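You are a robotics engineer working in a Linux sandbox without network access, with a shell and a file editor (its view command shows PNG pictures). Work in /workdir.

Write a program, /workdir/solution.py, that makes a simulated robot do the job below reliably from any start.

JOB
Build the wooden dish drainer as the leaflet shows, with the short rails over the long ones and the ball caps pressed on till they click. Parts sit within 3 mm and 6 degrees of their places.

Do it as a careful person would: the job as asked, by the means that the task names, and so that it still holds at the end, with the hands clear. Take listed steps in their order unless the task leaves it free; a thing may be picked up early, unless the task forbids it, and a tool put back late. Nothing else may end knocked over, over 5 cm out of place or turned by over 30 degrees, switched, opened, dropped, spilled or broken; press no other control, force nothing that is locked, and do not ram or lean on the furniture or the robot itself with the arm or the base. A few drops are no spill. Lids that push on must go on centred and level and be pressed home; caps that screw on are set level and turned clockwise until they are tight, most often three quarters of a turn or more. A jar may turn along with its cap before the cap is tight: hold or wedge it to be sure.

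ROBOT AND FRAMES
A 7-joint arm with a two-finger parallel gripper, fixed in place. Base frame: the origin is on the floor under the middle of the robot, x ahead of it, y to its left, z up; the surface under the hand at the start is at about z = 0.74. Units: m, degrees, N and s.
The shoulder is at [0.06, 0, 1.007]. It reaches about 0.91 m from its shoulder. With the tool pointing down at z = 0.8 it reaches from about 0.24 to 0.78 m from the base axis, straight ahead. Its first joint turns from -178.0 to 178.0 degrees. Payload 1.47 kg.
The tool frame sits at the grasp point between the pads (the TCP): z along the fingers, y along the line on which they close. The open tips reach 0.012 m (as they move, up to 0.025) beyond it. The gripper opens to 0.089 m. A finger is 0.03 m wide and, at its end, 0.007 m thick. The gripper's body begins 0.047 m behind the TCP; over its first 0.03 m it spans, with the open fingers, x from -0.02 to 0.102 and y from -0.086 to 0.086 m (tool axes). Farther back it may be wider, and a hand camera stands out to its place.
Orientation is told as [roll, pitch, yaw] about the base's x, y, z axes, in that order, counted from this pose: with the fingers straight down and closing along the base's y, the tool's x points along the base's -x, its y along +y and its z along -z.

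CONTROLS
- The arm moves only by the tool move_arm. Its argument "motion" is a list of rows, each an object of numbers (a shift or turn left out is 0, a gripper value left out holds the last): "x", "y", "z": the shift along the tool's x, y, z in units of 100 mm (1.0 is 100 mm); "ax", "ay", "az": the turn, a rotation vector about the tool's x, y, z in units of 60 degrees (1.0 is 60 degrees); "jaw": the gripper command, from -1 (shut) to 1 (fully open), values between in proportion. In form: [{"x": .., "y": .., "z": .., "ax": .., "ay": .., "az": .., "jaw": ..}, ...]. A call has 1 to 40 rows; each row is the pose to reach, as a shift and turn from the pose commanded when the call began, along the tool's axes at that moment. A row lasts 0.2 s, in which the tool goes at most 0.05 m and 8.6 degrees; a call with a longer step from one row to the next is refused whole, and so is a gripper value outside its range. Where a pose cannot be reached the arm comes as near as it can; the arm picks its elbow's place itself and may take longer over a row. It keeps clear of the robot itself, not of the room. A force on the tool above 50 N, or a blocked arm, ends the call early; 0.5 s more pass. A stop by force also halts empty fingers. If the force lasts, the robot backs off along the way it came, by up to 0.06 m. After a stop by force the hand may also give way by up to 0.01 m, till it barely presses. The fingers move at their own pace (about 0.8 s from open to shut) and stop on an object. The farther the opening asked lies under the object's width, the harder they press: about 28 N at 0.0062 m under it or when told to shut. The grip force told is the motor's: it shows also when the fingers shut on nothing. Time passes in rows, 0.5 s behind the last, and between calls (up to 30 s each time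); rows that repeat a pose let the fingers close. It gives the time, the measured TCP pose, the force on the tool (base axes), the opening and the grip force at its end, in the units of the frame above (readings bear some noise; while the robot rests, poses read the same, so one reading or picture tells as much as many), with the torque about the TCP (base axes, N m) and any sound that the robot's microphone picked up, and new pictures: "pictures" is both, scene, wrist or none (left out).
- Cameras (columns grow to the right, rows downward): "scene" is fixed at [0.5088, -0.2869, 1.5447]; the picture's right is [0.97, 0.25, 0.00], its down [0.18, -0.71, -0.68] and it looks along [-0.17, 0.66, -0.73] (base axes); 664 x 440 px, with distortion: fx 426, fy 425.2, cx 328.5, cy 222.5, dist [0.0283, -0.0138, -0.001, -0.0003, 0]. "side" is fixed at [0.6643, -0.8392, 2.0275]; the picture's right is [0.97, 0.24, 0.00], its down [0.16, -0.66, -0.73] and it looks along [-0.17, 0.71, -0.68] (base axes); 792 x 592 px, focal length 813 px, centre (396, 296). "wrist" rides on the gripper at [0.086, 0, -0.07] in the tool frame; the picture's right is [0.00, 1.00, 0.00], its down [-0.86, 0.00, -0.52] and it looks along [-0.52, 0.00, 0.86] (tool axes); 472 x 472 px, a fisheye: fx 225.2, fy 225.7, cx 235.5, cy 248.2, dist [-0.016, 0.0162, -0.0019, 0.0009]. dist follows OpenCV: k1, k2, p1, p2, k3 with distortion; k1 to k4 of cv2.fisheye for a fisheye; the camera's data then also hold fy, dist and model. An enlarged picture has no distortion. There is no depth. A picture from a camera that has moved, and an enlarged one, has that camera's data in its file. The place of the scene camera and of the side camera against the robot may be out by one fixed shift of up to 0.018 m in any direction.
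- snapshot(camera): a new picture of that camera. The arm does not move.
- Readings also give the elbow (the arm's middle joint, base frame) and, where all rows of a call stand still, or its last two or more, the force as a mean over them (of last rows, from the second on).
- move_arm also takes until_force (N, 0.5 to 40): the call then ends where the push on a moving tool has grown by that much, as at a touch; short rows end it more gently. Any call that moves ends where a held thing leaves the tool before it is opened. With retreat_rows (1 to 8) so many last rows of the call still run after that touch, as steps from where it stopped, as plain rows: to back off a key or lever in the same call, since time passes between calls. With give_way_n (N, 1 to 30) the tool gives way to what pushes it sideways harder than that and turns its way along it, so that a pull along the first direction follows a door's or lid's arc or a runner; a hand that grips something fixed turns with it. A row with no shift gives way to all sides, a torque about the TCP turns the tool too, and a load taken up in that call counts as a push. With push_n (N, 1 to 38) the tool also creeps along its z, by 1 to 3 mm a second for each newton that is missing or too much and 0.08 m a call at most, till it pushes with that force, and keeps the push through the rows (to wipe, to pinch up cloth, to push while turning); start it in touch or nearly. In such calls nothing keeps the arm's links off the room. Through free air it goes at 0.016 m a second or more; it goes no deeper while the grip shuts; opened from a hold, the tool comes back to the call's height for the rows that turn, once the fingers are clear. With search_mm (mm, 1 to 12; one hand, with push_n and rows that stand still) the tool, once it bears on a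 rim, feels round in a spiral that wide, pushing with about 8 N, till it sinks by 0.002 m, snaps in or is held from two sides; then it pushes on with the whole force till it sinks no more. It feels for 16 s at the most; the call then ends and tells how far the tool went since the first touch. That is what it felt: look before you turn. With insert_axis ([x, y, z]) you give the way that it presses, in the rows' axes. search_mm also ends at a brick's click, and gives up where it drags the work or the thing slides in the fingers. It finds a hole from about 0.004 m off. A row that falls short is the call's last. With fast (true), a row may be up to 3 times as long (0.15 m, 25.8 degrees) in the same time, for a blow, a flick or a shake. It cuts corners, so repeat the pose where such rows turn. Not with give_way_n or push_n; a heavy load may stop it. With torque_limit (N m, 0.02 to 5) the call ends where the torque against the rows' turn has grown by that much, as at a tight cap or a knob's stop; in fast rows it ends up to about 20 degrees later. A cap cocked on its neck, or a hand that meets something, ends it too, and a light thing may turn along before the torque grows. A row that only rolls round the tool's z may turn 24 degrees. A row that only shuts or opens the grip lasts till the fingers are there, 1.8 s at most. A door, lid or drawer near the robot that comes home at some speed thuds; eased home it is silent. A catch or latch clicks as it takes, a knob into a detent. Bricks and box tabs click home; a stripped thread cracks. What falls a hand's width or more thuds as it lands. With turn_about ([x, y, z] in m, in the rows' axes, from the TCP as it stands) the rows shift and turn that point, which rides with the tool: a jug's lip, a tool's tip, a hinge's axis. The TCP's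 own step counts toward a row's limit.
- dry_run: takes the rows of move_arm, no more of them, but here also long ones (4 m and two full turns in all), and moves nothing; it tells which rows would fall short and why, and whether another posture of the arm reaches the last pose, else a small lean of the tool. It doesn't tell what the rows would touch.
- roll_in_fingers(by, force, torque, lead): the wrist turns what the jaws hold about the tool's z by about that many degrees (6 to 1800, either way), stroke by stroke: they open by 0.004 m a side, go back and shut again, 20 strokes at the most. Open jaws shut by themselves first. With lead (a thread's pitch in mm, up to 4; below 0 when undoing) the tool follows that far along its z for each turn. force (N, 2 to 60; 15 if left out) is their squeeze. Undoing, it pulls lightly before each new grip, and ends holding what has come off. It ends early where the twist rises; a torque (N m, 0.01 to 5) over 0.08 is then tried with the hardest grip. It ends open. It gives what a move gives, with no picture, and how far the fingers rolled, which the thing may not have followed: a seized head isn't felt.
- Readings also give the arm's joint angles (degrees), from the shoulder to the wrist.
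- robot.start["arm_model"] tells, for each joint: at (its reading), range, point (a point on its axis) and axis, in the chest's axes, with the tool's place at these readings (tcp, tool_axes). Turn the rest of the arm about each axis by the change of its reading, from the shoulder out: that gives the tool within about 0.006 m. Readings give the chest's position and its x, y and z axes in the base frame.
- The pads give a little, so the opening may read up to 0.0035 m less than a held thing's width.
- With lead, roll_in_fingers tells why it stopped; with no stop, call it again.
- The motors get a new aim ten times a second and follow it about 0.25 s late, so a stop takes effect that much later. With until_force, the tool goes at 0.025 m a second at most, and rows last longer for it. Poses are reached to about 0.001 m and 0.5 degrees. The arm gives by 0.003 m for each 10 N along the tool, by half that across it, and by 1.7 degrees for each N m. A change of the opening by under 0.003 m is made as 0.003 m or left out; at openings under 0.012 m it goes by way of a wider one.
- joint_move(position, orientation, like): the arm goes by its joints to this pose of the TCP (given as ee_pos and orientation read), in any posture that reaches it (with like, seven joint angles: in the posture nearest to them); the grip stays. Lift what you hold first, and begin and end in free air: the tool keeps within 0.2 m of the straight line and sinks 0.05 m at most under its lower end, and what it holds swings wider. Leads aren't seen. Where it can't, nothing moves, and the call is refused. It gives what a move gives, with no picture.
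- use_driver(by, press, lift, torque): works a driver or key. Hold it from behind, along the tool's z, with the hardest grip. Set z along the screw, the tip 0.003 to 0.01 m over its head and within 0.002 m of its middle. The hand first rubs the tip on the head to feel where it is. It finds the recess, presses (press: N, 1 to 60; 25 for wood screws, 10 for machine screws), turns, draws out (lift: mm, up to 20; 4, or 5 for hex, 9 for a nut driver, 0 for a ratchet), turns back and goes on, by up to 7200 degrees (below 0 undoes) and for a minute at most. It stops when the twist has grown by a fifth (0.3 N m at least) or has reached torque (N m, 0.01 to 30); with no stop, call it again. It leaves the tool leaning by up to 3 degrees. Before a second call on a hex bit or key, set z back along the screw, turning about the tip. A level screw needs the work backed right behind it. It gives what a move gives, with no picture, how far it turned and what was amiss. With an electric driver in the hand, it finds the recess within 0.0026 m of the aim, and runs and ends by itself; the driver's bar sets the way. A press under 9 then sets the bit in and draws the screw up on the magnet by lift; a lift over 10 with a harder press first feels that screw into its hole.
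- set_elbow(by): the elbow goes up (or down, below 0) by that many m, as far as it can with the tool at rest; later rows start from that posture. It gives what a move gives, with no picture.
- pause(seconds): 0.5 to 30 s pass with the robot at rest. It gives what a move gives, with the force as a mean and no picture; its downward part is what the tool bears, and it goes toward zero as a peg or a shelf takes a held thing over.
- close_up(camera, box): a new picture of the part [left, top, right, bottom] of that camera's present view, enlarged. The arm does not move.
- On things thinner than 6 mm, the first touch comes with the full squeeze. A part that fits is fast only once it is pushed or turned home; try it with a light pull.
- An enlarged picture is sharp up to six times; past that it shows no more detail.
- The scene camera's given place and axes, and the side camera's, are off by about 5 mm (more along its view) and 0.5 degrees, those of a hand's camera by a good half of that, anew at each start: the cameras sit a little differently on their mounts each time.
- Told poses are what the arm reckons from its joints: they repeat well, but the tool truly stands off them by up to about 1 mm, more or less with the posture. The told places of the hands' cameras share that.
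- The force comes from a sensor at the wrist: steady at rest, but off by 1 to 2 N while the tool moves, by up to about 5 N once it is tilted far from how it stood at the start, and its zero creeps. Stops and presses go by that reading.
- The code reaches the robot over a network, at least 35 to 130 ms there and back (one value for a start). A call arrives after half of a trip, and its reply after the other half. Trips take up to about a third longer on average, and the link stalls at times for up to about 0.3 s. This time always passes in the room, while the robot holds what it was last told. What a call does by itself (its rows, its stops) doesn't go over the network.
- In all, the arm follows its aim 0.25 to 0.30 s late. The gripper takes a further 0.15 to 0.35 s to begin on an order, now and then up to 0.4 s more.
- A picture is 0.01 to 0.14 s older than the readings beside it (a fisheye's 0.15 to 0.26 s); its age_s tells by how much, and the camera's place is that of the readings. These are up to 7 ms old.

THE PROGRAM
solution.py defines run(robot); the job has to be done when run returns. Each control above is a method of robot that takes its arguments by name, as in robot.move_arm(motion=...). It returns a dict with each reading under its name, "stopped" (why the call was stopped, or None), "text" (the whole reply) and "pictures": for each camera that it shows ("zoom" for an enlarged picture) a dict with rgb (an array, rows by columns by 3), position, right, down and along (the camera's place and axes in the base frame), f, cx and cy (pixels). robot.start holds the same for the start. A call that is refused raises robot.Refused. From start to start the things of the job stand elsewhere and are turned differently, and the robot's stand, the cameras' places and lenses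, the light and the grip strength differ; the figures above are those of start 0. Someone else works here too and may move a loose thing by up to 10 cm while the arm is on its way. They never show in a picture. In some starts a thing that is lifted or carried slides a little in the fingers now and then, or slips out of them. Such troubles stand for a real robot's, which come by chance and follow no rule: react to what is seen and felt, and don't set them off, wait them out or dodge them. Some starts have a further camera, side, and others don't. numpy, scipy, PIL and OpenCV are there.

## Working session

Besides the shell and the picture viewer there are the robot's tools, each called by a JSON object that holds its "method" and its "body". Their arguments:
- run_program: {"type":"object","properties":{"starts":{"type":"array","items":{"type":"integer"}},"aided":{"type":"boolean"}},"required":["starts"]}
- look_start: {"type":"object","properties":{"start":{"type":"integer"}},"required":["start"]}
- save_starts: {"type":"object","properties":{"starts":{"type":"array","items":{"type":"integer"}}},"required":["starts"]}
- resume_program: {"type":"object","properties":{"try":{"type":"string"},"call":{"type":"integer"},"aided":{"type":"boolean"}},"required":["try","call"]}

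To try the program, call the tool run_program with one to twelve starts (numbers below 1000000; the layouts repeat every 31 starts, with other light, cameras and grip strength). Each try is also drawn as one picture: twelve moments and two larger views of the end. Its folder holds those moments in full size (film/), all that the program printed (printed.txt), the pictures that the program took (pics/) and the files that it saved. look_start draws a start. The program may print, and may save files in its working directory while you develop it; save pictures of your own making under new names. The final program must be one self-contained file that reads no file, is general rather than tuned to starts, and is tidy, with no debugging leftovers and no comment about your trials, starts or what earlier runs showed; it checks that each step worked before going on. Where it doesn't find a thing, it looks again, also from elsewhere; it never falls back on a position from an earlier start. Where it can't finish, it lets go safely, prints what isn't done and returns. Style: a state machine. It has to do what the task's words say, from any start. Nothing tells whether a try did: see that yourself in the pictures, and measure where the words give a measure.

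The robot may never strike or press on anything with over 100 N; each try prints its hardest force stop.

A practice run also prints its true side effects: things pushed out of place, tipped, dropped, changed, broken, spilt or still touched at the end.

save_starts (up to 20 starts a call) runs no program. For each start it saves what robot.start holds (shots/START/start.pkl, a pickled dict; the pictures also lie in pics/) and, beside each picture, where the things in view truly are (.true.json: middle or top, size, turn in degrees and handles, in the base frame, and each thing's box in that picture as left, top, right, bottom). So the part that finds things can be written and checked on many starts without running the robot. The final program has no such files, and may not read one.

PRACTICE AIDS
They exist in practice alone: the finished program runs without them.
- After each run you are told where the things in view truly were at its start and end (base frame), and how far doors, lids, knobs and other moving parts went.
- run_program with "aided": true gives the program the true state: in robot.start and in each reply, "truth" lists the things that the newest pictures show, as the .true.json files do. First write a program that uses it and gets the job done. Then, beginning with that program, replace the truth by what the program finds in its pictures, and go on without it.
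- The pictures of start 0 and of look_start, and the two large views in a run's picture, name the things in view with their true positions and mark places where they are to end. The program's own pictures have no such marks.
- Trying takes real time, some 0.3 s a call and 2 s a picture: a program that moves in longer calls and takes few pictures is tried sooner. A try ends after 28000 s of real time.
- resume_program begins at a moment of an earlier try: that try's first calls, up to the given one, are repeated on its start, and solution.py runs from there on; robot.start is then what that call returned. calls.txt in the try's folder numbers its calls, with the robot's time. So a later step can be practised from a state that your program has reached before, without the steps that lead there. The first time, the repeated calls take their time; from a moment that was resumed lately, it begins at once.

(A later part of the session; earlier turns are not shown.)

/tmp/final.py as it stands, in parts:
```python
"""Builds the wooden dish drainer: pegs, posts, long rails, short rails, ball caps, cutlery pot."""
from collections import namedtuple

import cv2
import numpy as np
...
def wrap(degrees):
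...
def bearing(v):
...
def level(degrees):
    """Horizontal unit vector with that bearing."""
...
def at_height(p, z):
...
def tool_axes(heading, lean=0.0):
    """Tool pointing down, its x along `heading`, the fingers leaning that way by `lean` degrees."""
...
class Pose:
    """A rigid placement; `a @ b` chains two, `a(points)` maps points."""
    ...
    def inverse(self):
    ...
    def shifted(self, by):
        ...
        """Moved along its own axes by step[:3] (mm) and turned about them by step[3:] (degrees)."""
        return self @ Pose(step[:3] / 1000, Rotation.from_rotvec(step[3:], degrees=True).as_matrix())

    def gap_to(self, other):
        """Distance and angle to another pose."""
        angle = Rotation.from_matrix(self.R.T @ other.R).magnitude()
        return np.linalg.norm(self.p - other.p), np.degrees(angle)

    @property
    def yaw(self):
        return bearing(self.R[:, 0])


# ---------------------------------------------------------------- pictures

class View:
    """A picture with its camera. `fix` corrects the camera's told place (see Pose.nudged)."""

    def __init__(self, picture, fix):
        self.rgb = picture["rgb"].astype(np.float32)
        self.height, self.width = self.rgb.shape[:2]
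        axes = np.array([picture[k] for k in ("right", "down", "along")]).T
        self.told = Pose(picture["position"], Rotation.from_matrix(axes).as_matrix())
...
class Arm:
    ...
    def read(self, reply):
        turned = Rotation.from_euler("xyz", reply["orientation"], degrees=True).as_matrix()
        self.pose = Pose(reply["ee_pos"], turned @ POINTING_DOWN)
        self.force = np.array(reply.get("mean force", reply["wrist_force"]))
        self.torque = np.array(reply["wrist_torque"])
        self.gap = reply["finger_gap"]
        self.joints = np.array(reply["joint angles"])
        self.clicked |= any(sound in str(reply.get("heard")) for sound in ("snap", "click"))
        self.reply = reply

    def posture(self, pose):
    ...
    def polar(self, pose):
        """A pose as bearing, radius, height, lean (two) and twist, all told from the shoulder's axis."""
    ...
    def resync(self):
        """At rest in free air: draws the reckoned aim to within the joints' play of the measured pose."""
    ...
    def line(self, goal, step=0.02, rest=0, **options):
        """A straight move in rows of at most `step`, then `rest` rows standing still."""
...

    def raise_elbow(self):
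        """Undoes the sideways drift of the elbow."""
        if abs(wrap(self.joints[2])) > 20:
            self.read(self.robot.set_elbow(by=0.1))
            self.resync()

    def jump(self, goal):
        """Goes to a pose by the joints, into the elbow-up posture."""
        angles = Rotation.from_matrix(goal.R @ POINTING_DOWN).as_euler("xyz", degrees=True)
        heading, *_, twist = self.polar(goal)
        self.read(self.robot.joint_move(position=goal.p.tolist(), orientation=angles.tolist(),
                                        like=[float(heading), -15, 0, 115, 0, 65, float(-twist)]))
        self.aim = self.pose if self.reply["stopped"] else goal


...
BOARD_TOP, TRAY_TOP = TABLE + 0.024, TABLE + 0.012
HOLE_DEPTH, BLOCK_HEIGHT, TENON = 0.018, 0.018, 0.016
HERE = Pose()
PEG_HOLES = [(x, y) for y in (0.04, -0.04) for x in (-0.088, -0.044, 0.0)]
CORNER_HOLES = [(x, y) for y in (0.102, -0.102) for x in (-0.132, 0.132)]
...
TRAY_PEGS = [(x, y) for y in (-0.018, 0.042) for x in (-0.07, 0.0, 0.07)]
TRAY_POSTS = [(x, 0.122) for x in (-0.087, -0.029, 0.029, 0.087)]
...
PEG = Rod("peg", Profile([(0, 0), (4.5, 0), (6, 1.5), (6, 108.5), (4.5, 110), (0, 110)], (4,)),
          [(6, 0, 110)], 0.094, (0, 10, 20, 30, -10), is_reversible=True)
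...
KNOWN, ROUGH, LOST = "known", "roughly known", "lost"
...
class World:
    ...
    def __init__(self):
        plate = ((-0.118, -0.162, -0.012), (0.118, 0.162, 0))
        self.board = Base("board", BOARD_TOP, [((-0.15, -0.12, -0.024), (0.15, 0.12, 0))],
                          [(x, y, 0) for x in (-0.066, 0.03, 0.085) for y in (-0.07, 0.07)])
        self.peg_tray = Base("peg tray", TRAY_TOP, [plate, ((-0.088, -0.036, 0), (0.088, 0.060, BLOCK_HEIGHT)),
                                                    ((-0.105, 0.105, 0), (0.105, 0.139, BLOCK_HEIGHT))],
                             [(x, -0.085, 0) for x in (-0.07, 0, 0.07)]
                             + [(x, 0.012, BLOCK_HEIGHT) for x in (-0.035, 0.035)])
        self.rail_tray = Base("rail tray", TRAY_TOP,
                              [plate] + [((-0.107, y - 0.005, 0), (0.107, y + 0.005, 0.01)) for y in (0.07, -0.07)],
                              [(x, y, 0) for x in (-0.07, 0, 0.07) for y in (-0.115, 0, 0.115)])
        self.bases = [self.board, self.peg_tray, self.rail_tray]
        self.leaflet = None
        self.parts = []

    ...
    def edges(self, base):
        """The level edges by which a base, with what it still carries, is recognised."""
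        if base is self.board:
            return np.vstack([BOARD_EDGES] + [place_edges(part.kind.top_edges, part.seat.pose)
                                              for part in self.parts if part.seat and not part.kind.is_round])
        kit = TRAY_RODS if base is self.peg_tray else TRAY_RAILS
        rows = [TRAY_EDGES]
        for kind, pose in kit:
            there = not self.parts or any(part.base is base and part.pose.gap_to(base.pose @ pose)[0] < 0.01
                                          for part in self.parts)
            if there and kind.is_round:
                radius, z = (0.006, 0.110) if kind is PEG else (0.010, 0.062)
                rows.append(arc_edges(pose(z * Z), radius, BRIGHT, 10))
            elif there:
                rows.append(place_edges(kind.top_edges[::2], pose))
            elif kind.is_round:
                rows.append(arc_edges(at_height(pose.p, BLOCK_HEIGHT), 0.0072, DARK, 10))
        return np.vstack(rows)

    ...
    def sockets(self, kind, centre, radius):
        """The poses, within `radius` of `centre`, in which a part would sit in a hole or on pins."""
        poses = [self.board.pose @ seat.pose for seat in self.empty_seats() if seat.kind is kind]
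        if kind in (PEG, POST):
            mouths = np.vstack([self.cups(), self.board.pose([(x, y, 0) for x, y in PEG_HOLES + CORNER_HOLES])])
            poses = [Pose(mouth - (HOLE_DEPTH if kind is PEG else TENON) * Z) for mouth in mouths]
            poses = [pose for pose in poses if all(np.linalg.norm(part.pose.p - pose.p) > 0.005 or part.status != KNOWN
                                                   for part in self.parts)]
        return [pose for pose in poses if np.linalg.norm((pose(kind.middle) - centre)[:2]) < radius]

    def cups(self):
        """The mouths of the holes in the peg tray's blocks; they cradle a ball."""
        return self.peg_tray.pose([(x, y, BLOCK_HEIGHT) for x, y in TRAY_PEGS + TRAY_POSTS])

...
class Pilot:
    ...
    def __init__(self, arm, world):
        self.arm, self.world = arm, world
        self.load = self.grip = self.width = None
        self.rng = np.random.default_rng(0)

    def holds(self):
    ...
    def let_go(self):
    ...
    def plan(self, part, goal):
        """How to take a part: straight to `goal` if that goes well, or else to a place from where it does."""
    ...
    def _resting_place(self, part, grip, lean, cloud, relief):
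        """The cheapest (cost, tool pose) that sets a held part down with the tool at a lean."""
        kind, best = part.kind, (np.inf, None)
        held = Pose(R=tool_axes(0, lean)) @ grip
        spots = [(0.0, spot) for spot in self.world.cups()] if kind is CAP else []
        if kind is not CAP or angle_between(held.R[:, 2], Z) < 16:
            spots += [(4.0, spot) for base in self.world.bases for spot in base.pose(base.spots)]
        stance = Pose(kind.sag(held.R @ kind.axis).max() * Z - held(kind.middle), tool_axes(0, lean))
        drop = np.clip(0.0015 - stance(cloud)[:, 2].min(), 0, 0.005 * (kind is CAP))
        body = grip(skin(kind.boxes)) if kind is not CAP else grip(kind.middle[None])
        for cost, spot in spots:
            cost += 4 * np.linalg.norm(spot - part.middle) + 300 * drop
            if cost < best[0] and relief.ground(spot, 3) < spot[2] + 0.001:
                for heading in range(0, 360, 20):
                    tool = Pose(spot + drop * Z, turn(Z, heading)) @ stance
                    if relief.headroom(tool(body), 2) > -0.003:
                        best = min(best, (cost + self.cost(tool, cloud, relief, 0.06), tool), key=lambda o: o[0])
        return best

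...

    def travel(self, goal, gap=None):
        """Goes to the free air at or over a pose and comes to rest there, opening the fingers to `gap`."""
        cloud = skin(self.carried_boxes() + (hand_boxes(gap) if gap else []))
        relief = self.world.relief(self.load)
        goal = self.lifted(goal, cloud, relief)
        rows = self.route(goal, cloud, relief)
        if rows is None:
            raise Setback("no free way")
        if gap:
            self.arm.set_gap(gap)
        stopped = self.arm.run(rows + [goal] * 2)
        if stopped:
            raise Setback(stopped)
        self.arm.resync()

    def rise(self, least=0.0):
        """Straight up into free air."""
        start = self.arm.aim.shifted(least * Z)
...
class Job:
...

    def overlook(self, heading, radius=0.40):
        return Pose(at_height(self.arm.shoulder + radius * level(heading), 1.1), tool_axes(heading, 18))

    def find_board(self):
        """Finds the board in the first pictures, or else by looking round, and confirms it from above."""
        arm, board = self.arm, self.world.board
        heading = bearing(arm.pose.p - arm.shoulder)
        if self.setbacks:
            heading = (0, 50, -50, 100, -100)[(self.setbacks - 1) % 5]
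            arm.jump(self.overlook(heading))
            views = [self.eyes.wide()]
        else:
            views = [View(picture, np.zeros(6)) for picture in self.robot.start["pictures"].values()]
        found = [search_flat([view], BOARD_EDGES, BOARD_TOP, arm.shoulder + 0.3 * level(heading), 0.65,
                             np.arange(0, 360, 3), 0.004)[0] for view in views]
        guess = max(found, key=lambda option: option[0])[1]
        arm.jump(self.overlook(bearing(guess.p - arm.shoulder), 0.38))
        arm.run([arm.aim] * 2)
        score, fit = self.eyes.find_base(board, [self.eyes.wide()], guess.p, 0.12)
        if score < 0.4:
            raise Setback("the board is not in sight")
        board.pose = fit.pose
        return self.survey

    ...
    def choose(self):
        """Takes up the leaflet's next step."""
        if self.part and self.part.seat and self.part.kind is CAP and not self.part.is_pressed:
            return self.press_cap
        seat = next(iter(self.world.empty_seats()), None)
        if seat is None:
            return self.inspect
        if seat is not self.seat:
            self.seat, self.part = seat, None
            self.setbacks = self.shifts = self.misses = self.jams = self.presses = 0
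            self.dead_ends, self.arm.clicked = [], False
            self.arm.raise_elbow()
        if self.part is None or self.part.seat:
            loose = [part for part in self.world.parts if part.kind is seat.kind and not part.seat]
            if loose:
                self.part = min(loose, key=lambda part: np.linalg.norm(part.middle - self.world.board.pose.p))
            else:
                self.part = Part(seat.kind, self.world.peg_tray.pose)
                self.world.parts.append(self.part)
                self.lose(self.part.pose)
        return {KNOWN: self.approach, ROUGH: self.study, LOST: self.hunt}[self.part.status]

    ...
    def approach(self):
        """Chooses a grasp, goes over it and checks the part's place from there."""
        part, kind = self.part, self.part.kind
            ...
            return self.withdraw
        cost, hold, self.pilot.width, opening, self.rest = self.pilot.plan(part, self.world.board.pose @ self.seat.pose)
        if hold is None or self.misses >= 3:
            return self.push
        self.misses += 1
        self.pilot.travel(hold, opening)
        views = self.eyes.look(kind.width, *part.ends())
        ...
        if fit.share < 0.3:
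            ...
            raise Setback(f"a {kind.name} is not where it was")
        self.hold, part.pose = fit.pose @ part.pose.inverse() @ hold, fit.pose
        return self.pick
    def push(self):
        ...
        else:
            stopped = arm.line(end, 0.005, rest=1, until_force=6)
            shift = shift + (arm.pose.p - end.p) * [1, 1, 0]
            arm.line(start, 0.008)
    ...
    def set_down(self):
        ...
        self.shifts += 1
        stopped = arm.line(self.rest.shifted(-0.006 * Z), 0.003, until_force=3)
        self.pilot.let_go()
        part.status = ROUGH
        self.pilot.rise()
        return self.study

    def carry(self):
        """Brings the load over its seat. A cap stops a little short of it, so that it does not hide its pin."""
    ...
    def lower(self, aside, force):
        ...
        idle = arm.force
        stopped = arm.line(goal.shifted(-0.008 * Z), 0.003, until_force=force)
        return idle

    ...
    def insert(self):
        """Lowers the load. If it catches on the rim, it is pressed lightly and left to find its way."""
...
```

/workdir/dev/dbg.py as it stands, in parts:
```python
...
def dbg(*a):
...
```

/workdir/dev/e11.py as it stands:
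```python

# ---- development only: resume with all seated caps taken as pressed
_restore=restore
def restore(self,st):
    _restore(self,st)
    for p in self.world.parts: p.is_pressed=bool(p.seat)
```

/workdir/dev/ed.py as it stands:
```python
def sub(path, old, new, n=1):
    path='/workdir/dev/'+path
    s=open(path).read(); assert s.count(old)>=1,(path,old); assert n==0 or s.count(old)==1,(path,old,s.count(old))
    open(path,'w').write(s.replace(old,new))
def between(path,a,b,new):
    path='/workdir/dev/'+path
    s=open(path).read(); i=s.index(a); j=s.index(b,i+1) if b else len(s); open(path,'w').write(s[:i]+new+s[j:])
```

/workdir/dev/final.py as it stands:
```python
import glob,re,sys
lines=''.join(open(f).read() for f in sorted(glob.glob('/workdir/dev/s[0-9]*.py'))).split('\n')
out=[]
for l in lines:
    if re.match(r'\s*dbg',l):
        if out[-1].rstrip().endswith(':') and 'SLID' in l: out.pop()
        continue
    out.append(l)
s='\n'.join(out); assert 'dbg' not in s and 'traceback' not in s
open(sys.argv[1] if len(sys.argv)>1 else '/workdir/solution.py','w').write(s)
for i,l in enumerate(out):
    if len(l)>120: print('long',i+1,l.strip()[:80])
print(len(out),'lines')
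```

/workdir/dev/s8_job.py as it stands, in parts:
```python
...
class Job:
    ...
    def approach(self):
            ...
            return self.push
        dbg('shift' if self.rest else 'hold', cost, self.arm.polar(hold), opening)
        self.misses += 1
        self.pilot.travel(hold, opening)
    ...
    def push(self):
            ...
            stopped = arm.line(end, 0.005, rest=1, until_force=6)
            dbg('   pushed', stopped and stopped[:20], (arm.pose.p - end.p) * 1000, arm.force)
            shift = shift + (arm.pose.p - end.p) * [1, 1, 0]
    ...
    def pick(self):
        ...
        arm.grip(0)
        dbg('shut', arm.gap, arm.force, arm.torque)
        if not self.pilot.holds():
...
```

```bash
cd /workdir; python3 - <<'EOF'
import sys; sys.path.insert(0,'dev')
from ed import *
T,P,E,J,A='s5_things.py','s6_pilot.py','s7_eyes.py','s8_job.py','s4_arm.py'
sub(T,"HOLE_DEPTH, BLOCK_HEIGHT, TENON = 0.018, 0.018, 0.016","HOLE_DEPTH, TENON, PEG_BLOCK, POST_BLOCK = 0.018, 0.016, 0.015, 0.018")
sub(T,"(0.088, 0.060, BLOCK_HEIGHT)","(0.088, 0.060, PEG_BLOCK)")
sub(T,"(0.105, 0.139, BLOCK_HEIGHT)","(0.105, 0.139, POST_BLOCK)")
sub(T,"(x, 0.012, BLOCK_HEIGHT)","(x, 0.012, PEG_BLOCK)")
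sub(T,"at_height(pose.p, BLOCK_HEIGHT)","at_height(pose.p, PEG_BLOCK if kind is PEG else POST_BLOCK)")
sub(T,"self.peg_tray.pose([(x, y, BLOCK_HEIGHT) for x, y in TRAY_PEGS + TRAY_POSTS])",
      "self.peg_tray.pose([(*xy, PEG_BLOCK) for xy in TRAY_PEGS] + [(*xy, POST_BLOCK) for xy in TRAY_POSTS])")
sub(T,'''            mouths = np.vstack([self.cups(), self.board.pose([(x, y, 0) for x, y in PEG_HOLES + CORNER_HOLES])])
            poses = [Pose(mouth - (HOLE_DEPTH if kind is PEG else TENON) * Z) for mouth in mouths]
''','''            depth = HOLE_DEPTH if kind is PEG else TENON
            poses = ([Pose(at_height(cup, max(cup[2] - depth, TRAY_TOP))) for cup in self.cups()]
                     + [Pose(self.board.pose((x, y, -depth))) for x, y in PEG_HOLES + CORNER_HOLES])
''')
between(A,"    def raise_elbow(self):","    def jump(",'''    @property
    def drift(self):
        """How far the upper arm has rolled away from the elbow-up posture."""
        return abs(wrap(self.joints[2]))

    def raise_elbow(self):
        self.read(self.robot.set_elbow(by=0.3))
        self.resync()

    def overlook(self, heading, radius=0.40):
        """A pose high over the table."""
        return Pose(at_height(self.shoulder + radius * level(heading), 1.1), tool_axes(heading, 18))

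''')
sub(A,'''        self.torque = np.array(reply["wrist_torque"])\n''','')
between(J,"    def overlook(","    def find_board","")
sub(J,"self.overlook(","self.arm.overlook(",0)
sub(J,"arm.jump(self.arm.overlook(","arm.jump(arm.overlook(",0)
sub(J,"            self.arm.raise_elbow()\n","")
sub(J,"self.dead_ends, self.arm.clicked = [], False","self.dead_ends, self.pilot.used_spots, self.arm.clicked = [], [], False")
sub(J,", arm.force, arm.torque)",", arm.force)")
sub(J,'''        self.pilot.let_go()
        part.status = ROUGH
        self.pilot.rise()
        return self.study
''','''        self.pilot.let_go()
        self.pilot.used_spots.append(part.middle)
        part.status = ROUGH
        self.pilot.rise()
        return self.study
''')
sub(P,"        self.rng = np.random.default_rng(0)\n","        self.used_spots = []\n        self.rng = np.random.default_rng(0)\n")
sub(P,'''sets a held part down with the tool at a lean."""''','''sets a held part down with the tool at a lean, by choice somewhere new."""''')
sub(P,"            cost += 4 * np.linalg.norm(spot - part.middle) + 300 * drop\n",
"""            uses = sum(np.linalg.norm((used - spot)[:2]) < 0.02 for used in self.used_spots)
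            cost += 4 * np.linalg.norm(spot - part.middle) + 300 * drop + 2 * uses ** 2
""")
sub(P,'''    def travel(self, goal, gap=None):
        """Goes to the free air at or over a pose and comes to rest there, opening the fingers to `gap`."""
''','''    def travel(self, goal, gap=None):
        """Goes to the free air at or over a pose and comes to rest there, opening the fingers to `gap`.

        First the drift of the elbow is undone: at rest if that will do, or else by the joints, high over the table.
        """
        arm = self.arm
        if arm.drift > 20:
            arm.raise_elbow()
        if arm.drift > 55 and not self.load:
            high = arm.overlook(bearing(arm.pose.p - arm.shoulder), 0.36)
            self._swing(high, None)
            with suppress(arm.robot.Refused):
                arm.jump(high)
        self._swing(goal, gap)

    def _swing(self, goal, gap):
''')
sub('s0_head.py',"from collections import namedtuple\n","from collections import namedtuple\nfrom contextlib import suppress\n")
# variables that only the debug lines used
sub(J,"cost, hold, self.pilot.width, opening, self.rest = self.pilot.plan(part, self.world.board.pose @ self.seat.pose)\n        if hold is None or self.misses >= 3:",
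      "plan = self.pilot.plan(part, self.world.board.pose @ self.seat.pose)\n        if plan.hold is None or self.misses >= 3:")
sub(J,"        dbg('shift' if self.rest else 'hold', cost, self.arm.polar(hold), opening)\n",
      "        self.pilot.width, self.rest = plan.width, plan.rest\n        dbg('shift' if self.rest else 'hold', plan.cost, self.arm.polar(plan.hold), plan.opening)\n")
sub(J,"self.pilot.travel(hold, opening)","self.pilot.travel(plan.hold, plan.opening)")
sub(J,"part.pose.inverse() @ hold, fit.pose","part.pose.inverse() @ plan.hold, fit.pose")
sub(J,"            stopped = arm.line(end, 0.005, rest=1, until_force=6)\n            dbg('   pushed', stopped and stopped[:20],","            arm.line(end, 0.005, rest=1, until_force=6)\n            dbg('   pushed', str(arm.reply['stopped'])[:20],")
sub(J,"        stopped = arm.line(self.rest.shifted(-0.006 * Z), 0.003, until_force=3)\n        dbg('rest', stopped,","        arm.line(self.rest.shifted(-0.006 * Z), 0.003, until_force=3)\n        dbg('rest', str(arm.reply['stopped'])[:20],")
sub(J,"        stopped = arm.line(goal.shifted(-0.008 * Z), 0.003, until_force=force)\n        dbg('in', (stopped or '')[:30],","        arm.line(goal.shifted(-0.008 * Z), 0.003, until_force=force)\n        dbg('in', str(arm.reply['stopped'])[:20],")
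EOF
grep -n "overlook\|torque" dev/s*.py dev/dbg.py dev/e9.py dev/e11.py| cut -c1-150; dev/final.sh /tmp/final.py; cat dev/final.sh; grep -n "self.rest" dev/s8_job.py
```

```text
dev/s4_arm.py:183:    def overlook(self, heading, radius=0.40):
dev/s6_pilot.py:281:            high = arm.overlook(bearing(arm.pose.p - arm.shoulder), 0.36)
dev/s8_job.py:44:            arm.jump(arm.overlook(heading))
dev/s8_job.py:51:        arm.jump(arm.overlook(bearing(guess.p - arm.shoulder), 0.38))
dev/s8_job.py:66:            self.pilot.travel(self.arm.overlook(heading + side + 9 * np.sin(2 * self.setbacks)))
dev/s8_job.py:429:        self.pilot.travel(self.arm.overlook(bearing(self.arm.pose.p - self.arm.shoulder), 0.34), FULL_GAP)
long 1280 """The cheapest (cost, tool pose) that sets a held part down with the tool at a 
2160 lines
python3.13: No module named pyflakes
#!/bin/bash
cd /workdir; python3 dev/final.py "$@" && python3 -m py_compile ${1:-solution.py} && python3 -m pyflakes ${1:-solution.py} 2>&1 | head
15:        self.seat = self.part = self.hold = self.rest = self.goal = None
170:        self.pilot.width, self.rest = plan.width, plan.rest
171:        dbg('shift' if self.rest else 'hold', plan.cost, self.arm.polar(plan.hold), plan.opening)
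230:        return self.set_down if self.rest else self.carry
235:        self.pilot.travel(self.rest)
237:        arm.line(self.rest.shifted(-0.006 * Z), 0.003, until_force=3)
238:        dbg('rest', str(arm.reply['stopped'])[:20], (arm.pose.p - self.rest.p) * 1000, arm.force)
249:            self.rest = self.pilot.plan_rest()
398:            self.rest, self.jams = pilot.plan_rest(), 1
400:            return self.set_down if self.rest else self.carry
421:            self.rest = self.pilot.plan_rest() or self.arm.aim
422:            self.pilot.travel(self.rest)
```

```bash
cd /workdir; python3 - <<'EOF'
import sys; sys.path.insert(0,'dev')
from ed import *
sub('s6_pilot.py','''that sets a held part down with the tool at a lean, by choice somewhere new."""''','''that sets a held part down with the tool at a lean; new spots come first."""''')
open('dev/lint.py','w').write('''import ast,sys
src=open(sys.argv[1]).read(); tree=ast.parse(src)
for fn in ast.walk(tree):
    if isinstance(fn,ast.FunctionDef):
        st={};ld=set()
        for n in ast.walk(fn):
            if isinstance(n,ast.Name):
                (st.setdefault(n.id,n.lineno) if isinstance(n.ctx,ast.Store) else ld.add(n.id))
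        for k,l in st.items():
            if k not in ld and k not in('_','self'): print('unused local',fn.name,k,l)
names={n.id for n in ast.walk(tree) if isinstance(n,ast.Name) and isinstance(n.ctx,ast.Load)}
attrs={n.attr for n in ast.walk(tree) if isinstance(n,ast.Attribute) and isinstance(n.ctx,ast.Load)}
stored={n.id for n in ast.walk(tree) if isinstance(n,ast.Name) and isinstance(n.ctx,ast.Store)}|{a.arg for a in ast.walk(tree) if isinstance(a,ast.arg)}|{n.name for n in ast.walk(tree) if isinstance(n,(ast.FunctionDef,ast.ClassDef,ast.ExceptHandler))}|{(a.asname or a.name) for a in ast.walk(tree) if isinstance(a,ast.alias)}
import builtins
for k in names-stored-set(dir(builtins)): print('undefined',k)
for n in ast.walk(tree):
    if isinstance(n,(ast.FunctionDef,ast.ClassDef)) and n.name not in names|attrs and not n.name.startswith('__'): print('unused def',n.name)
    if isinstance(n,ast.Attribute) and isinstance(n.ctx,ast.Store) and n.attr not in attrs: print('unused attr',n.attr,n.lineno)
for n in tree.body:
    if isinstance(n,ast.Assign):
        for t in ast.walk(n):
            if isinstance(t,ast.Name) and isinstance(t.ctx,ast.Store) and t.id not in names: print('unused global',t.id)
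''')
open('dev/final.sh','w').write('#!/bin/bash\ncd /workdir; python3 dev/final.py "$@" && python3 dev/lint.py ${1:-solution.py}\n')
EOF
dev/final.sh /tmp/final.py; dev/build.sh dev/dbg.py dev/e9.py
```

```text
2160 lines
2318 solution.py
```

{"method": "run_program", "body": {"starts": [155,157,158,160,162,164], "aided": true}}

```text
start 155: the program ran to its end; ended at 1875 s after 946 calls; force stops 0; side effects: none; picture: runs/034_start155/film.png
truly, at the start (base frame, m): drilled drainer board middle [0.341, 0.489, 0.752], turned -40.0 degrees; plate peg middle [0.463, 0.258, 0.807], turned -45.0 degrees; plate peg middle [0.513, 0.208, 0.807], turned -45.0 degrees; plate peg middle [0.562, 0.159, 0.807], turned -45.0 degrees; plate peg middle [0.506, 0.3, 0.807], turned -45.0 degrees; plate peg middle [0.555, 0.251, 0.807], turned -45.0 degrees; plate peg middle [0.605, 0.201, 0.807], turned -45.0 degrees; corner post middle [0.55, 0.369, 0.8], turned -45.0 degrees; corner post middle [0.591, 0.328, 0.8], turned -45.0 degrees; corner post middle [0.632, 0.287, 0.8], turned -45.0 degrees; corner post middle [0.673, 0.246, 0.8], turned -45.0 degrees; long rail middle [-0.01, 0.739, 0.767], turned 59.0 degrees; short rail middle [0.038, 0.71, 0.767], turned 59.0 degrees; long rail middle [0.086, 0.681, 0.767], turned 59.0 degrees; short rail middle [0.134, 0.652, 0.767], turned 59.0 degrees; cutlery pot middle [0.482, 0.121, 0.807], turned 156.0 degrees
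truly, at the end (base frame, m): drilled drainer board middle [0.341, 0.489, 0.752], turned -40.0 degrees; plate peg middle [0.333, 0.548, 0.801], turned 35.0 degrees; plate peg middle [0.248, 0.515, 0.801], turned 143.0 degrees; plate peg middle [0.315, 0.459, 0.801], turned 38.0 degrees; plate peg middle [0.3, 0.576, 0.801], turned -10.0 degrees; plate peg middle [0.367, 0.519, 0.801], turned 35.0 degrees; plate peg middle [0.282, 0.487, 0.801], turned 50.0 degrees; corner post middle [0.306, 0.652, 0.794], turned -12.0 degrees; corner post middle [0.508, 0.482, 0.794], turned 81.0 degrees; corner post middle [0.175, 0.497, 0.794], turned 5.0 degrees; corner post middle [0.376, 0.326, 0.794], turned -9.0 degrees; long rail middle [0.275, 0.412, 0.815], turned 140.0 degrees; short rail middle [0.442, 0.404, 0.825], turned 50.0 degrees; long rail middle [0.408, 0.567, 0.815], turned 140.0 degrees; short rail middle [0.241, 0.574, 0.825], turned 50.0 degrees; cutlery pot middle [0.396, 0.443, 0.801], turned -67.0 degrees
The dish drainer is built.

start 157: the program ran to its end; ended at 2350 s after 1131 calls; force stops 0; side effects: none; picture: runs/034_start157/film.png
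truly, at the start (base frame, m): drilled drainer board middle [0.526, 0.03, 0.752], turned -93.0 degrees; plate peg middle [0.46, -0.195, 0.807], turned -90.0 degrees; plate peg middle [0.46, -0.265, 0.807], turned -90.0 degrees; plate peg middle [0.46, -0.335, 0.807], turned -90.0 degrees; plate peg middle [0.52, -0.195, 0.807], turned -90.0 degrees; plate peg middle [0.52, -0.265, 0.807], turned -90.0 degrees; plate peg middle [0.52, -0.335, 0.807], turned -90.0 degrees; corner post middle [0.6, -0.178, 0.8], turned -90.0 degrees; corner post middle [0.6, -0.236, 0.8], turned -90.0 degrees; corner post middle [0.6, -0.294, 0.8], turned -90.0 degrees; corner post middle [0.6, -0.352, 0.8], turned -90.0 degrees; long rail middle [0.467, 0.478, 0.767], turned 4.0 degrees; short rail middle [0.472, 0.422, 0.767], turned 4.0 degrees; long rail middle [0.476, 0.367, 0.767], turned 4.0 degrees; short rail middle [0.481, 0.311, 0.767], turned 4.0 degrees; cutlery pot middle [0.369, -0.3, 0.807], turned 162.0 degrees
truly, at the end (base frame, m): drilled drainer board middle [0.525, 0.03, 0.752], turned -93.0 degrees; plate peg middle [0.567, 0.072, 0.801], turned -3.0 degrees; plate peg middle [0.49, 0.12, 0.801], turned 21.0 degrees; plate peg middle [0.486, 0.032, 0.801], turned 19.0 degrees; plate peg middle [0.57, 0.116, 0.801], turned -43.0 degrees; plate peg middle [0.565, 0.028, 0.801], turned -170.0 degrees; plate peg middle [0.488, 0.076, 0.801], turned -2.0 degrees; corner post middle [0.634, 0.156, 0.794], turned -43.0 degrees; corner post middle [0.62, -0.107, 0.794], turned -8.0 degrees; corner post middle [0.431, 0.167, 0.794], turned 88.0 degrees; corner post middle [0.416, -0.096, 0.794], turned -77.0 degrees; long rail middle [0.423, 0.036, 0.815], turned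 -93.0 degrees; short rail middle [0.472, 0.422, 0.767], turned 5.0 degrees; long rail middle [0.628, 0.025, 0.815], turned 87.0 degrees; short rail middle [0.525, 0.236, 0.752], turned -11.0 degrees; cutlery pot middle [0.369, -0.3, 0.807], turned 162.0 degrees
Not done: 2 x short rail, 4 x ball cap, 1 x cutlery pot still to be fitted (a short rail is not where it was).

start 158: the program ran to its end; ended at 1046 s after 495 calls; force stops 0; side effects: none; picture: runs/034_start158/film.png
truly, at the start (base frame, m): drilled drainer board middle [0.47, 0.407, 0.752], turned -35.0 degrees; plate peg middle [0.605, 0.187, 0.807], turned -45.0 degrees; plate peg middle [0.654, 0.138, 0.807], turned -45.0 degrees; plate peg middle [0.704, 0.088, 0.807], turned -45.0 degrees; plate peg middle [0.647, 0.23, 0.807], turned -45.0 degrees; plate peg middle [0.697, 0.18, 0.807], turned -45.0 degrees; plate peg middle [0.746, 0.131, 0.807], turned -45.0 degrees; corner post middle [0.692, 0.298, 0.8], turned -45.0 degrees; corner post middle [0.733, 0.257, 0.8], turned -45.0 degrees; corner post middle [0.774, 0.216, 0.8], turned -45.0 degrees; corner post middle [0.815, 0.175, 0.8], turned -45.0 degrees; long rail middle [0.148, 0.663, 0.767], turned 39.0 degrees; short rail middle [0.184, 0.62, 0.767], turned 39.0 degrees; long rail middle [0.219, 0.576, 0.767], turned 39.0 degrees; short rail middle [0.254, 0.532, 0.767], turned 39.0 degrees; cutlery pot middle [0.633, 0.032, 0.807], turned -45.0 degrees
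truly, at the end (base frame, m): drilled drainer board middle [0.47, 0.407, 0.752], turned -35.0 degrees; plate peg middle [0.456, 0.465, 0.801], turned -65.0 degrees; plate peg middle [0.374, 0.425, 0.801], turned -5.0 degrees; plate peg middle [0.446, 0.375, 0.801], turned -63.0 degrees; plate peg middle [0.42, 0.491, 0.801], turned -5.0 degrees; plate peg middle [0.493, 0.44, 0.801], turned -65.0 degrees; plate peg middle [0.41, 0.4, 0.801], turned -80.0 degrees; corner post middle [0.42, 0.567, 0.794], turned -44.0 degrees; corner post middle [0.78, 0.449, 0.75], turned 123.0 degrees; corner post middle [0.774, 0.216, 0.8], turned -45.0 degrees; corner post middle [0.815, 0.175, 0.8], turned -45.0 degrees; long rail middle [0.148, 0.663, 0.767], turned 39.0 degrees; short rail middle [0.184, 0.62, 0.767], turned 39.0 degrees; long rail middle [0.219, 0.576, 0.767], turned 39.0 degrees; short rail middle [0.254, 0.532, 0.767], turned 39.0 degrees; cutlery pot middle [0.633, 0.032, 0.807], turned -45.0 degrees
Not done: 3 x post, 2 x long rail, 2 x short rail, 4 x ball cap, 1 x cutlery pot still to be fitted (a post cannot be found).

start 160: the program ran to its end; ended at 1881 s after 761 calls; force stops 0; side effects: none; picture: runs/034_start160/film.png
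truly, at the start (base frame, m): drilled drainer board middle [0.423, 0.454, 0.752], turned -48.0 degrees; plate peg middle [0.569, 0.223, 0.807], turned -45.0 degrees; plate peg middle [0.619, 0.173, 0.807], turned -45.0 degrees; plate peg middle [0.668, 0.124, 0.807], turned -45.0 degrees; plate peg middle [0.612, 0.265, 0.807], turned -45.0 degrees; plate peg middle [0.661, 0.216, 0.807], turned -45.0 degrees; plate peg middle [0.711, 0.166, 0.807], turned -45.0 degrees; corner post middle [0.656, 0.334, 0.8], turned -45.0 degrees; corner post middle [0.697, 0.293, 0.8], turned -45.0 degrees; corner post middle [0.738, 0.252, 0.8], turned -45.0 degrees; corner post middle [0.779, 0.211, 0.8], turned -45.0 degrees; long rail middle [0.125, 0.752, 0.767], turned 43.0 degrees; short rail middle [0.163, 0.712, 0.767], turned 43.0 degrees; long rail middle [0.201, 0.671, 0.767], turned 43.0 degrees; short rail middle [0.24, 0.63, 0.767], turned 43.0 degrees; cutlery pot middle [0.584, 0.085, 0.807], turned 114.0 degrees
truly, at the end (base frame, m): drilled drainer board middle [0.423, 0.454, 0.752], turned -48.0 degrees; plate peg middle [0.423, 0.513, 0.801], turned 27.0 degrees; plate peg middle [0.334, 0.492, 0.801], turned 42.0 degrees; plate peg middle [0.393, 0.427, 0.801], turned 152.0 degrees; plate peg middle [0.394, 0.546, 0.801], turned -18.0 degrees; plate peg middle [0.453, 0.481, 0.801], turned 42.0 degrees; plate peg middle [0.364, 0.46, 0.801], turned 39.0 degrees; corner post middle [0.41, 0.621, 0.794], turned 45.0 degrees; corner post middle [0.587, 0.424, 0.794], turned 28.0 degrees; corner post middle [0.259, 0.484, 0.794], turned 96.0 degrees; corner post middle [0.436, 0.287, 0.794], turned 45.0 degrees; long rail middle [0.347, 0.386, 0.815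], turned -48.0 degrees; short rail middle [0.511, 0.355, 0.825], turned 42.0 degrees; long rail middle [0.498, 0.523, 0.815], turned 132.0 degrees; short rail middle [0.335, 0.552, 0.825], turned 42.0 degrees; cutlery pot middle [0.584, 0.085, 0.807], turned 114.0 degrees
Not done: 4 x ball cap, 1 x cutlery pot still to be fitted (a ball cap cannot be brought into a good hold).

start 162: the program ran to its end; ended at 1756 s after 779 calls; force stops 0; side effects: none; picture: runs/034_start162/film.png
truly, at the start (base frame, m): drilled drainer board middle [0.474, 0.413, 0.752], turned -49.0 degrees; plate peg middle [0.605, 0.187, 0.807], turned -45.0 degrees; plate peg middle [0.654, 0.138, 0.807], turned -45.0 degrees; plate peg middle [0.704, 0.088, 0.807], turned -45.0 degrees; plate peg middle [0.647, 0.23, 0.807], turned -45.0 degrees; plate peg middle [0.697, 0.18, 0.807], turned -45.0 degrees; plate peg middle [0.746, 0.131, 0.807], turned -45.0 degrees; corner post middle [0.692, 0.298, 0.8], turned -45.0 degrees; corner post middle [0.733, 0.257, 0.8], turned -45.0 degrees; corner post middle [0.774, 0.216, 0.8], turned -45.0 degrees; corner post middle [0.815, 0.175, 0.8], turned -45.0 degrees; long rail middle [0.17, 0.682, 0.767], turned 41.0 degrees; short rail middle [0.207, 0.64, 0.767], turned 41.0 degrees; long rail middle [0.243, 0.597, 0.767], turned 41.0 degrees; short rail middle [0.28, 0.555, 0.767], turned 41.0 degrees; cutlery pot middle [0.633, 0.032, 0.807], turned -45.0 degrees
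truly, at the end (base frame, m): drilled drainer board middle [0.474, 0.413, 0.752], turned -49.0 degrees; plate peg middle [0.475, 0.472, 0.801], turned 40.0 degrees; plate peg middle [0.386, 0.453, 0.801], turned -4.0 degrees; plate peg middle [0.444, 0.387, 0.801], turned 97.0 degrees; plate peg middle [0.447, 0.505, 0.801], turned -4.0 degrees; plate peg middle [0.504, 0.439, 0.801], turned 41.0 degrees; plate peg middle [0.415, 0.42, 0.801], turned 55.0 degrees; corner post middle [0.465, 0.579, 0.794], turned 86.0 degrees; corner post middle [0.637, 0.379, 0.794], turned -5.0 degrees; corner post middle [0.31, 0.446, 0.794], turned -49.0 degrees; corner post middle [0.483, 0.246, 0.794], turned -41.0 degrees; long rail middle [0.397, 0.347, 0.815], turned -49.0 degrees; short rail middle [0.56, 0.312, 0.825], turned 41.0 degrees; long rail middle [0.55, 0.479, 0.815], turned 131.0 degrees; short rail middle [0.388, 0.512, 0.825], turned 41.0 degrees; cutlery pot middle [0.633, 0.032, 0.807], turned -45.0 degrees
Not done: 4 x ball cap, 1 x cutlery pot still to be fitted (a ball cap cannot be brought into a good hold).

start 164: the program ran to its end; ended at 1919 s after 936 calls; force stops 0; side effects: none; picture: runs/034_start164/film.png
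truly, at the start (base frame, m): drilled drainer board middle [0.32, 0.48, 0.752], turned -51.0 degrees; plate peg middle [0.499, 0.293, 0.807], turned -45.0 degrees; plate peg middle [0.548, 0.244, 0.807], turned -45.0 degrees; plate peg middle [0.598, 0.194, 0.807], turned -45.0 degrees; plate peg middle [0.541, 0.336, 0.807], turned -45.0 degrees; plate peg middle [0.59, 0.286, 0.807], turned -45.0 degrees; plate peg middle [0.64, 0.237, 0.807], turned -45.0 degrees; corner post middle [0.586, 0.404, 0.8], turned -45.0 degrees; corner post middle [0.627, 0.363, 0.8], turned -45.0 degrees; corner post middle [0.668, 0.322, 0.8], turned -45.0 degrees; corner post middle [0.709, 0.281, 0.8], turned -45.0 degrees; long rail middle [0.051, 0.762, 0.767], turned 42.0 degrees; short rail middle [0.088, 0.721, 0.767], turned 42.0 degrees; long rail middle [0.125, 0.679, 0.767], turned 42.0 degrees; short rail middle [0.162, 0.637, 0.767], turned 42.0 degrees; cutlery pot middle [0.528, 0.181, 0.807], turned 105.0 degrees
truly, at the end (base frame, m): drilled drainer board middle [0.32, 0.48, 0.752], turned -50.0 degrees; plate peg middle [0.294, 0.573, 0.801], turned 81.0 degrees; plate peg middle [0.35, 0.506, 0.801], turned -5.0 degrees; plate peg middle [0.261, 0.489, 0.801], turned 39.0 degrees; plate peg middle [0.322, 0.539, 0.801], turned 25.0 degrees; plate peg middle [0.233, 0.522, 0.801], turned -5.0 degrees; plate peg middle [0.289, 0.455, 0.801], turned 7.0 degrees; corner post middle [0.314, 0.647, 0.794], turned -99.0 degrees; corner post middle [0.482, 0.443, 0.794], turned 110.0 degrees; corner post middle [0.157, 0.517, 0.794], turned 40.0 degrees; corner post middle [0.325, 0.313, 0.794], turned -45.0 degrees; long rail middle [0.051, 0.762, 0.767],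 turned 42.0 degrees; short rail middle [0.088, 0.721, 0.767], turned 42.0 degrees; long rail middle [0.23, 0.597, 0.782], turned -45.0 degrees; short rail middle [0.162, 0.637, 0.767], turned 42.0 degrees; cutlery pot middle [0.528, 0.181, 0.807], turned 105.0 degrees
Not done: 2 x long rail, 2 x short rail, 4 x ball cap, 1 x cutlery pot still to be fitted (a long rail is not where it was).
```

```bash
cd /workdir; cat > dev/story.sh <<'EOF'
#!/bin/bash
# usage: dev/story.sh rundir : compact story after the last drop
d=/workdir/runs/$1; n=$(grep -nE "INJECT|left the tool" $d/debug.txt | tail -1 | cut -d: -f1)
tail -n +$n $d/debug.txt | grep -vE "state at|^board|^down|^shut|^==|^rest|^ball|^final|^socket" | sed -e 's/np.float64//g; s/array//g; s/Setback//' | cut -c1-${3:-150} | head -${2:-30}
EOF
chmod +x dev/story.sh; for n in 155 157 158 160 162 164; do echo "## $n: $(grep -E 'INJECT|!!.*left the tool' runs/034_start$n/debug.txt | awk '{print $2,$3}' | tr '\n' ',')"; done; dev/story.sh 034_start157 22; echo; dev/story.sh 034_start158 14; echo;  dev/story.sh 034_start164 22
```

```text
## 155: peg 3,peg 5,post 6,post 8,ball cap,cutlery pot,
## 157: peg 0,peg 2,call 126,peg 3,peg 5,post 6,post 7,long rail,call 620,short rail,
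## 158: peg 5,post 6,post 7,
## 160: peg 3,peg 5,post 8,long rail,call 402,long rail,ball cap,
## 162: peg 5,post 9,long rail,short rail,short rail,ball cap,
## 164: peg 0,peg 5,post 6,post 7,post 9,long rail,
INJECT short rail 12 8 11 call 652
SETBACK ('injected drop') 
hunt [0.5345 0.1639 0.772 ] [((0.47), ([0.379, 0.237, 0.797])), ((0.48), ([0.379, 0.237, 0.798])), ((0.48), ([0.381, 0.236, 0.799])), ((0.48), ([0.379
measure 0.2234 [(0.22, 40), (0.22, 40), (0.22, 38), (0.22, 38), (0.22, 38), (0.22, 38), (0.21, 39)] [0.16 0.08 0.05 0.3  0.03 0.06]
study short rail [0.3627 0.2347 0.8117] [-0.91 -0.43 -0.52  1.39 -0.43  0.3 ] 92 0.1316
   pic 62 tilt 40.1 TRUE-est [165.4   0.5 -63.5] tilt 90 yaw -11.0
SETBACK ('a short rail is not where it was') 
hunt [0.5345 0.1639 0.772 ] [((0.35), ([0.524, 0.232, 0.755])), ((0.35), ([0.524, 0.232, 0.755]))]
measure 0.2823 [(0.29, 0), (0.29, 1), (0.28, 1), (0.28, 3), (0.28, 3), (0.28, 1), (0.28, 3)] [0.08 0.07 0.1  0.58 0.06 0.03]
study short rail [0.5273 0.2436 0.7497] [-0.87 -0.27 -1.12  4.45  0.5   0.17] 183 0.2316
   pic 63 tilt 4.9 TRUE-est [-2.6 -7.9 -2.7] tilt 90 yaw -11.0
SETBACK ('a short rail is not where it was') 
hunt [ 0.5464 -0.0057  0.772 ] [((0.46), ([ 0.442, -0.018,  0.839])), ((0.45), ([ 0.442, -0.018,  0.839])), ((0.45), ([ 0.442, -0.018,  0.839])), ((0.
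measure 0.2476 [(0.25, 23), (0.24, 22), (0.24, 22), (0.24, 22), (0.24, 26), (0.24, 22), (0.24, 26)] [0.31 0.15 0.21 1.18 0.12 0.08]
study short rail [ 0.3905 -0.0308  0.7884] [-2.31  0.65  2.07 -1.73 -0.37  0.61] 53 0.0993
   pic 64 tilt 22.2 TRUE-est [32.6 68.7 22. ] tilt 0 yaw -93.0
SETBACK ('a short rail is not where it was') 
hunt [0.6415 0.296  0.772 ] [((0.4), ([0.525, 0.245, 0.75 ])), ((0.39), ([0.524, 0.245, 0.75 ])), ((0.36), ([0.535, 0.253, 0.76 ])), ((0.36), ([0.535,
measure 0.3825 [(0.38, 0), (0.38, 0), (0.35, 1), (0.35, 1), (0.33, 1), (0.33, 1), (0.32, 0)] [0.13 0.04 0.06 0.31 0.04 0.02]
study short rail [0.5308 0.2359 0.7427] [ 0.91 -0.29 -0.02  5.26  0.01 -0.21] 187 0.2349
   pic 65 tilt 5.3 TRUE-est [-6.  -0.4  4.3] tilt 90 yaw -11.0
SETBACK ('a short rail is not where it was') 

INJECT post 7 5 11 call 272
SETBACK ('injected drop') 
hunt [0.6546 0.3931 0.772 ] []
SETBACK ('a post cannot be found') 
hunt [0.6546 0.3931 0.772 ] []
SETBACK ('a post cannot be found') 
hunt [0.6664 0.2235 0.772 ] []
SETBACK ('a post cannot be found') 
hunt [0.7616 0.5252 0.772 ] []
SETBACK ('a post cannot be found') 
hunt [0.4862 0.3695 0.772 ] []
SETBACK ('a post cannot be found') 
hunt [0.6546 0.3931 0.772 ] []
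SETBACK ('a post cannot be found') 

INJECT long rail 10 16 47 call 493
SETBACK ('injected drop') 
hunt [0.2531 0.5778 0.772 ] [((0.47), ([0.117, 0.583, 0.831])), ((0.46), ([0.117, 0.582, 0.831])), ((0.46), ([0.116, 0.582, 0.831])), ((0.46), ([0.114
measure 0.2674 [(0.29, 6), (0.28, 6), (0.27, 9), (0.26, 8), (0.26, 6), (0.26, 2), (0.25, 2)] [0.22 0.1  0.22 0.69 0.16 0.09]
study long rail [0.2158 0.5961 0.7868] [ 0.41  0.5   2.92 -8.8  -2.35 -0.19] 93 0.1834
   pic 42 tilt 10.8 TRUE-est [13.3  0.7 -9.7] tilt 90 yaw -45.0
SETBACK ('a long rail is not where it was') 
hunt [0.2531 0.5778 0.772 ] [((0.38), ([0.226, 0.607, 0.769])), ((0.38), ([0.226, 0.607, 0.769])), ((0.38), ([0.235, 0.592, 0.777])), ((0.36), ([0.227
measure 0.2435 [(0.25, 4), (0.24, 3), (0.24, 3), (0.24, 9), (0.24, 5), (0.24, 1), (0.24, 4)] [0.16 0.08 0.09 0.57 0.05 0.02]
study long rail [0.2306 0.6046 0.791 ] [ 0.07  0.59  1.42  2.98 -0.57 -0.21] 133 0.1656
   pic 43 tilt 8.5 TRUE-est [ -0.9  -7.  -14. ] tilt 90 yaw -45.0
SETBACK ('a long rail is not where it was') 
hunt [0.265  0.4082 0.772 ] [((0.48), ([0.189, 0.357, 0.743])), ((0.48), ([0.189, 0.357, 0.743]))]
measure 0.4017 [(0.4, 1), (0.4, 2), (0.4, 1), (0.4, 2), (0.39, 0), (0.39, 0), (0.39, 1)] [0.11 0.05 0.08 0.26 0.05 0.04]
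study long rail [0.1632 0.3949 0.7483] [-0.44  0.42  0.68 -9.08  0.36  0.15] 223 0.293
   pic 44 tilt 9.2 TRUE-est [ 67.2 202.7  28.8] tilt 90 yaw -45.0
SETBACK ('a long rail is not where it was') 
hunt [0.3601 0.7099 0.772 ] []
SETBACK ('a long rail cannot be found') 
hunt [0.0848 0.5541 0.772 ] [((0.51), ([-0.069,  0.617,  0.744])), ((0.51), ([-0.068,  0.617,  0.744])), ((0.51), ([-0.073,  0.622,  0.744])), ((0.49)
measure 0.3725 [(0.37, 3), (0.37, 2), (0.37, 3), (0.37, 2), (0.36, 0), (0.35, 2), (0.35, 1)] [0.12 0.05 0.08 0.24 0.04 0.02]
study long rail [-0.0629  0.6173  0.7456] [-0.4   0.51  0.65  3.59  0.44 -0.32] 266 0.328
```

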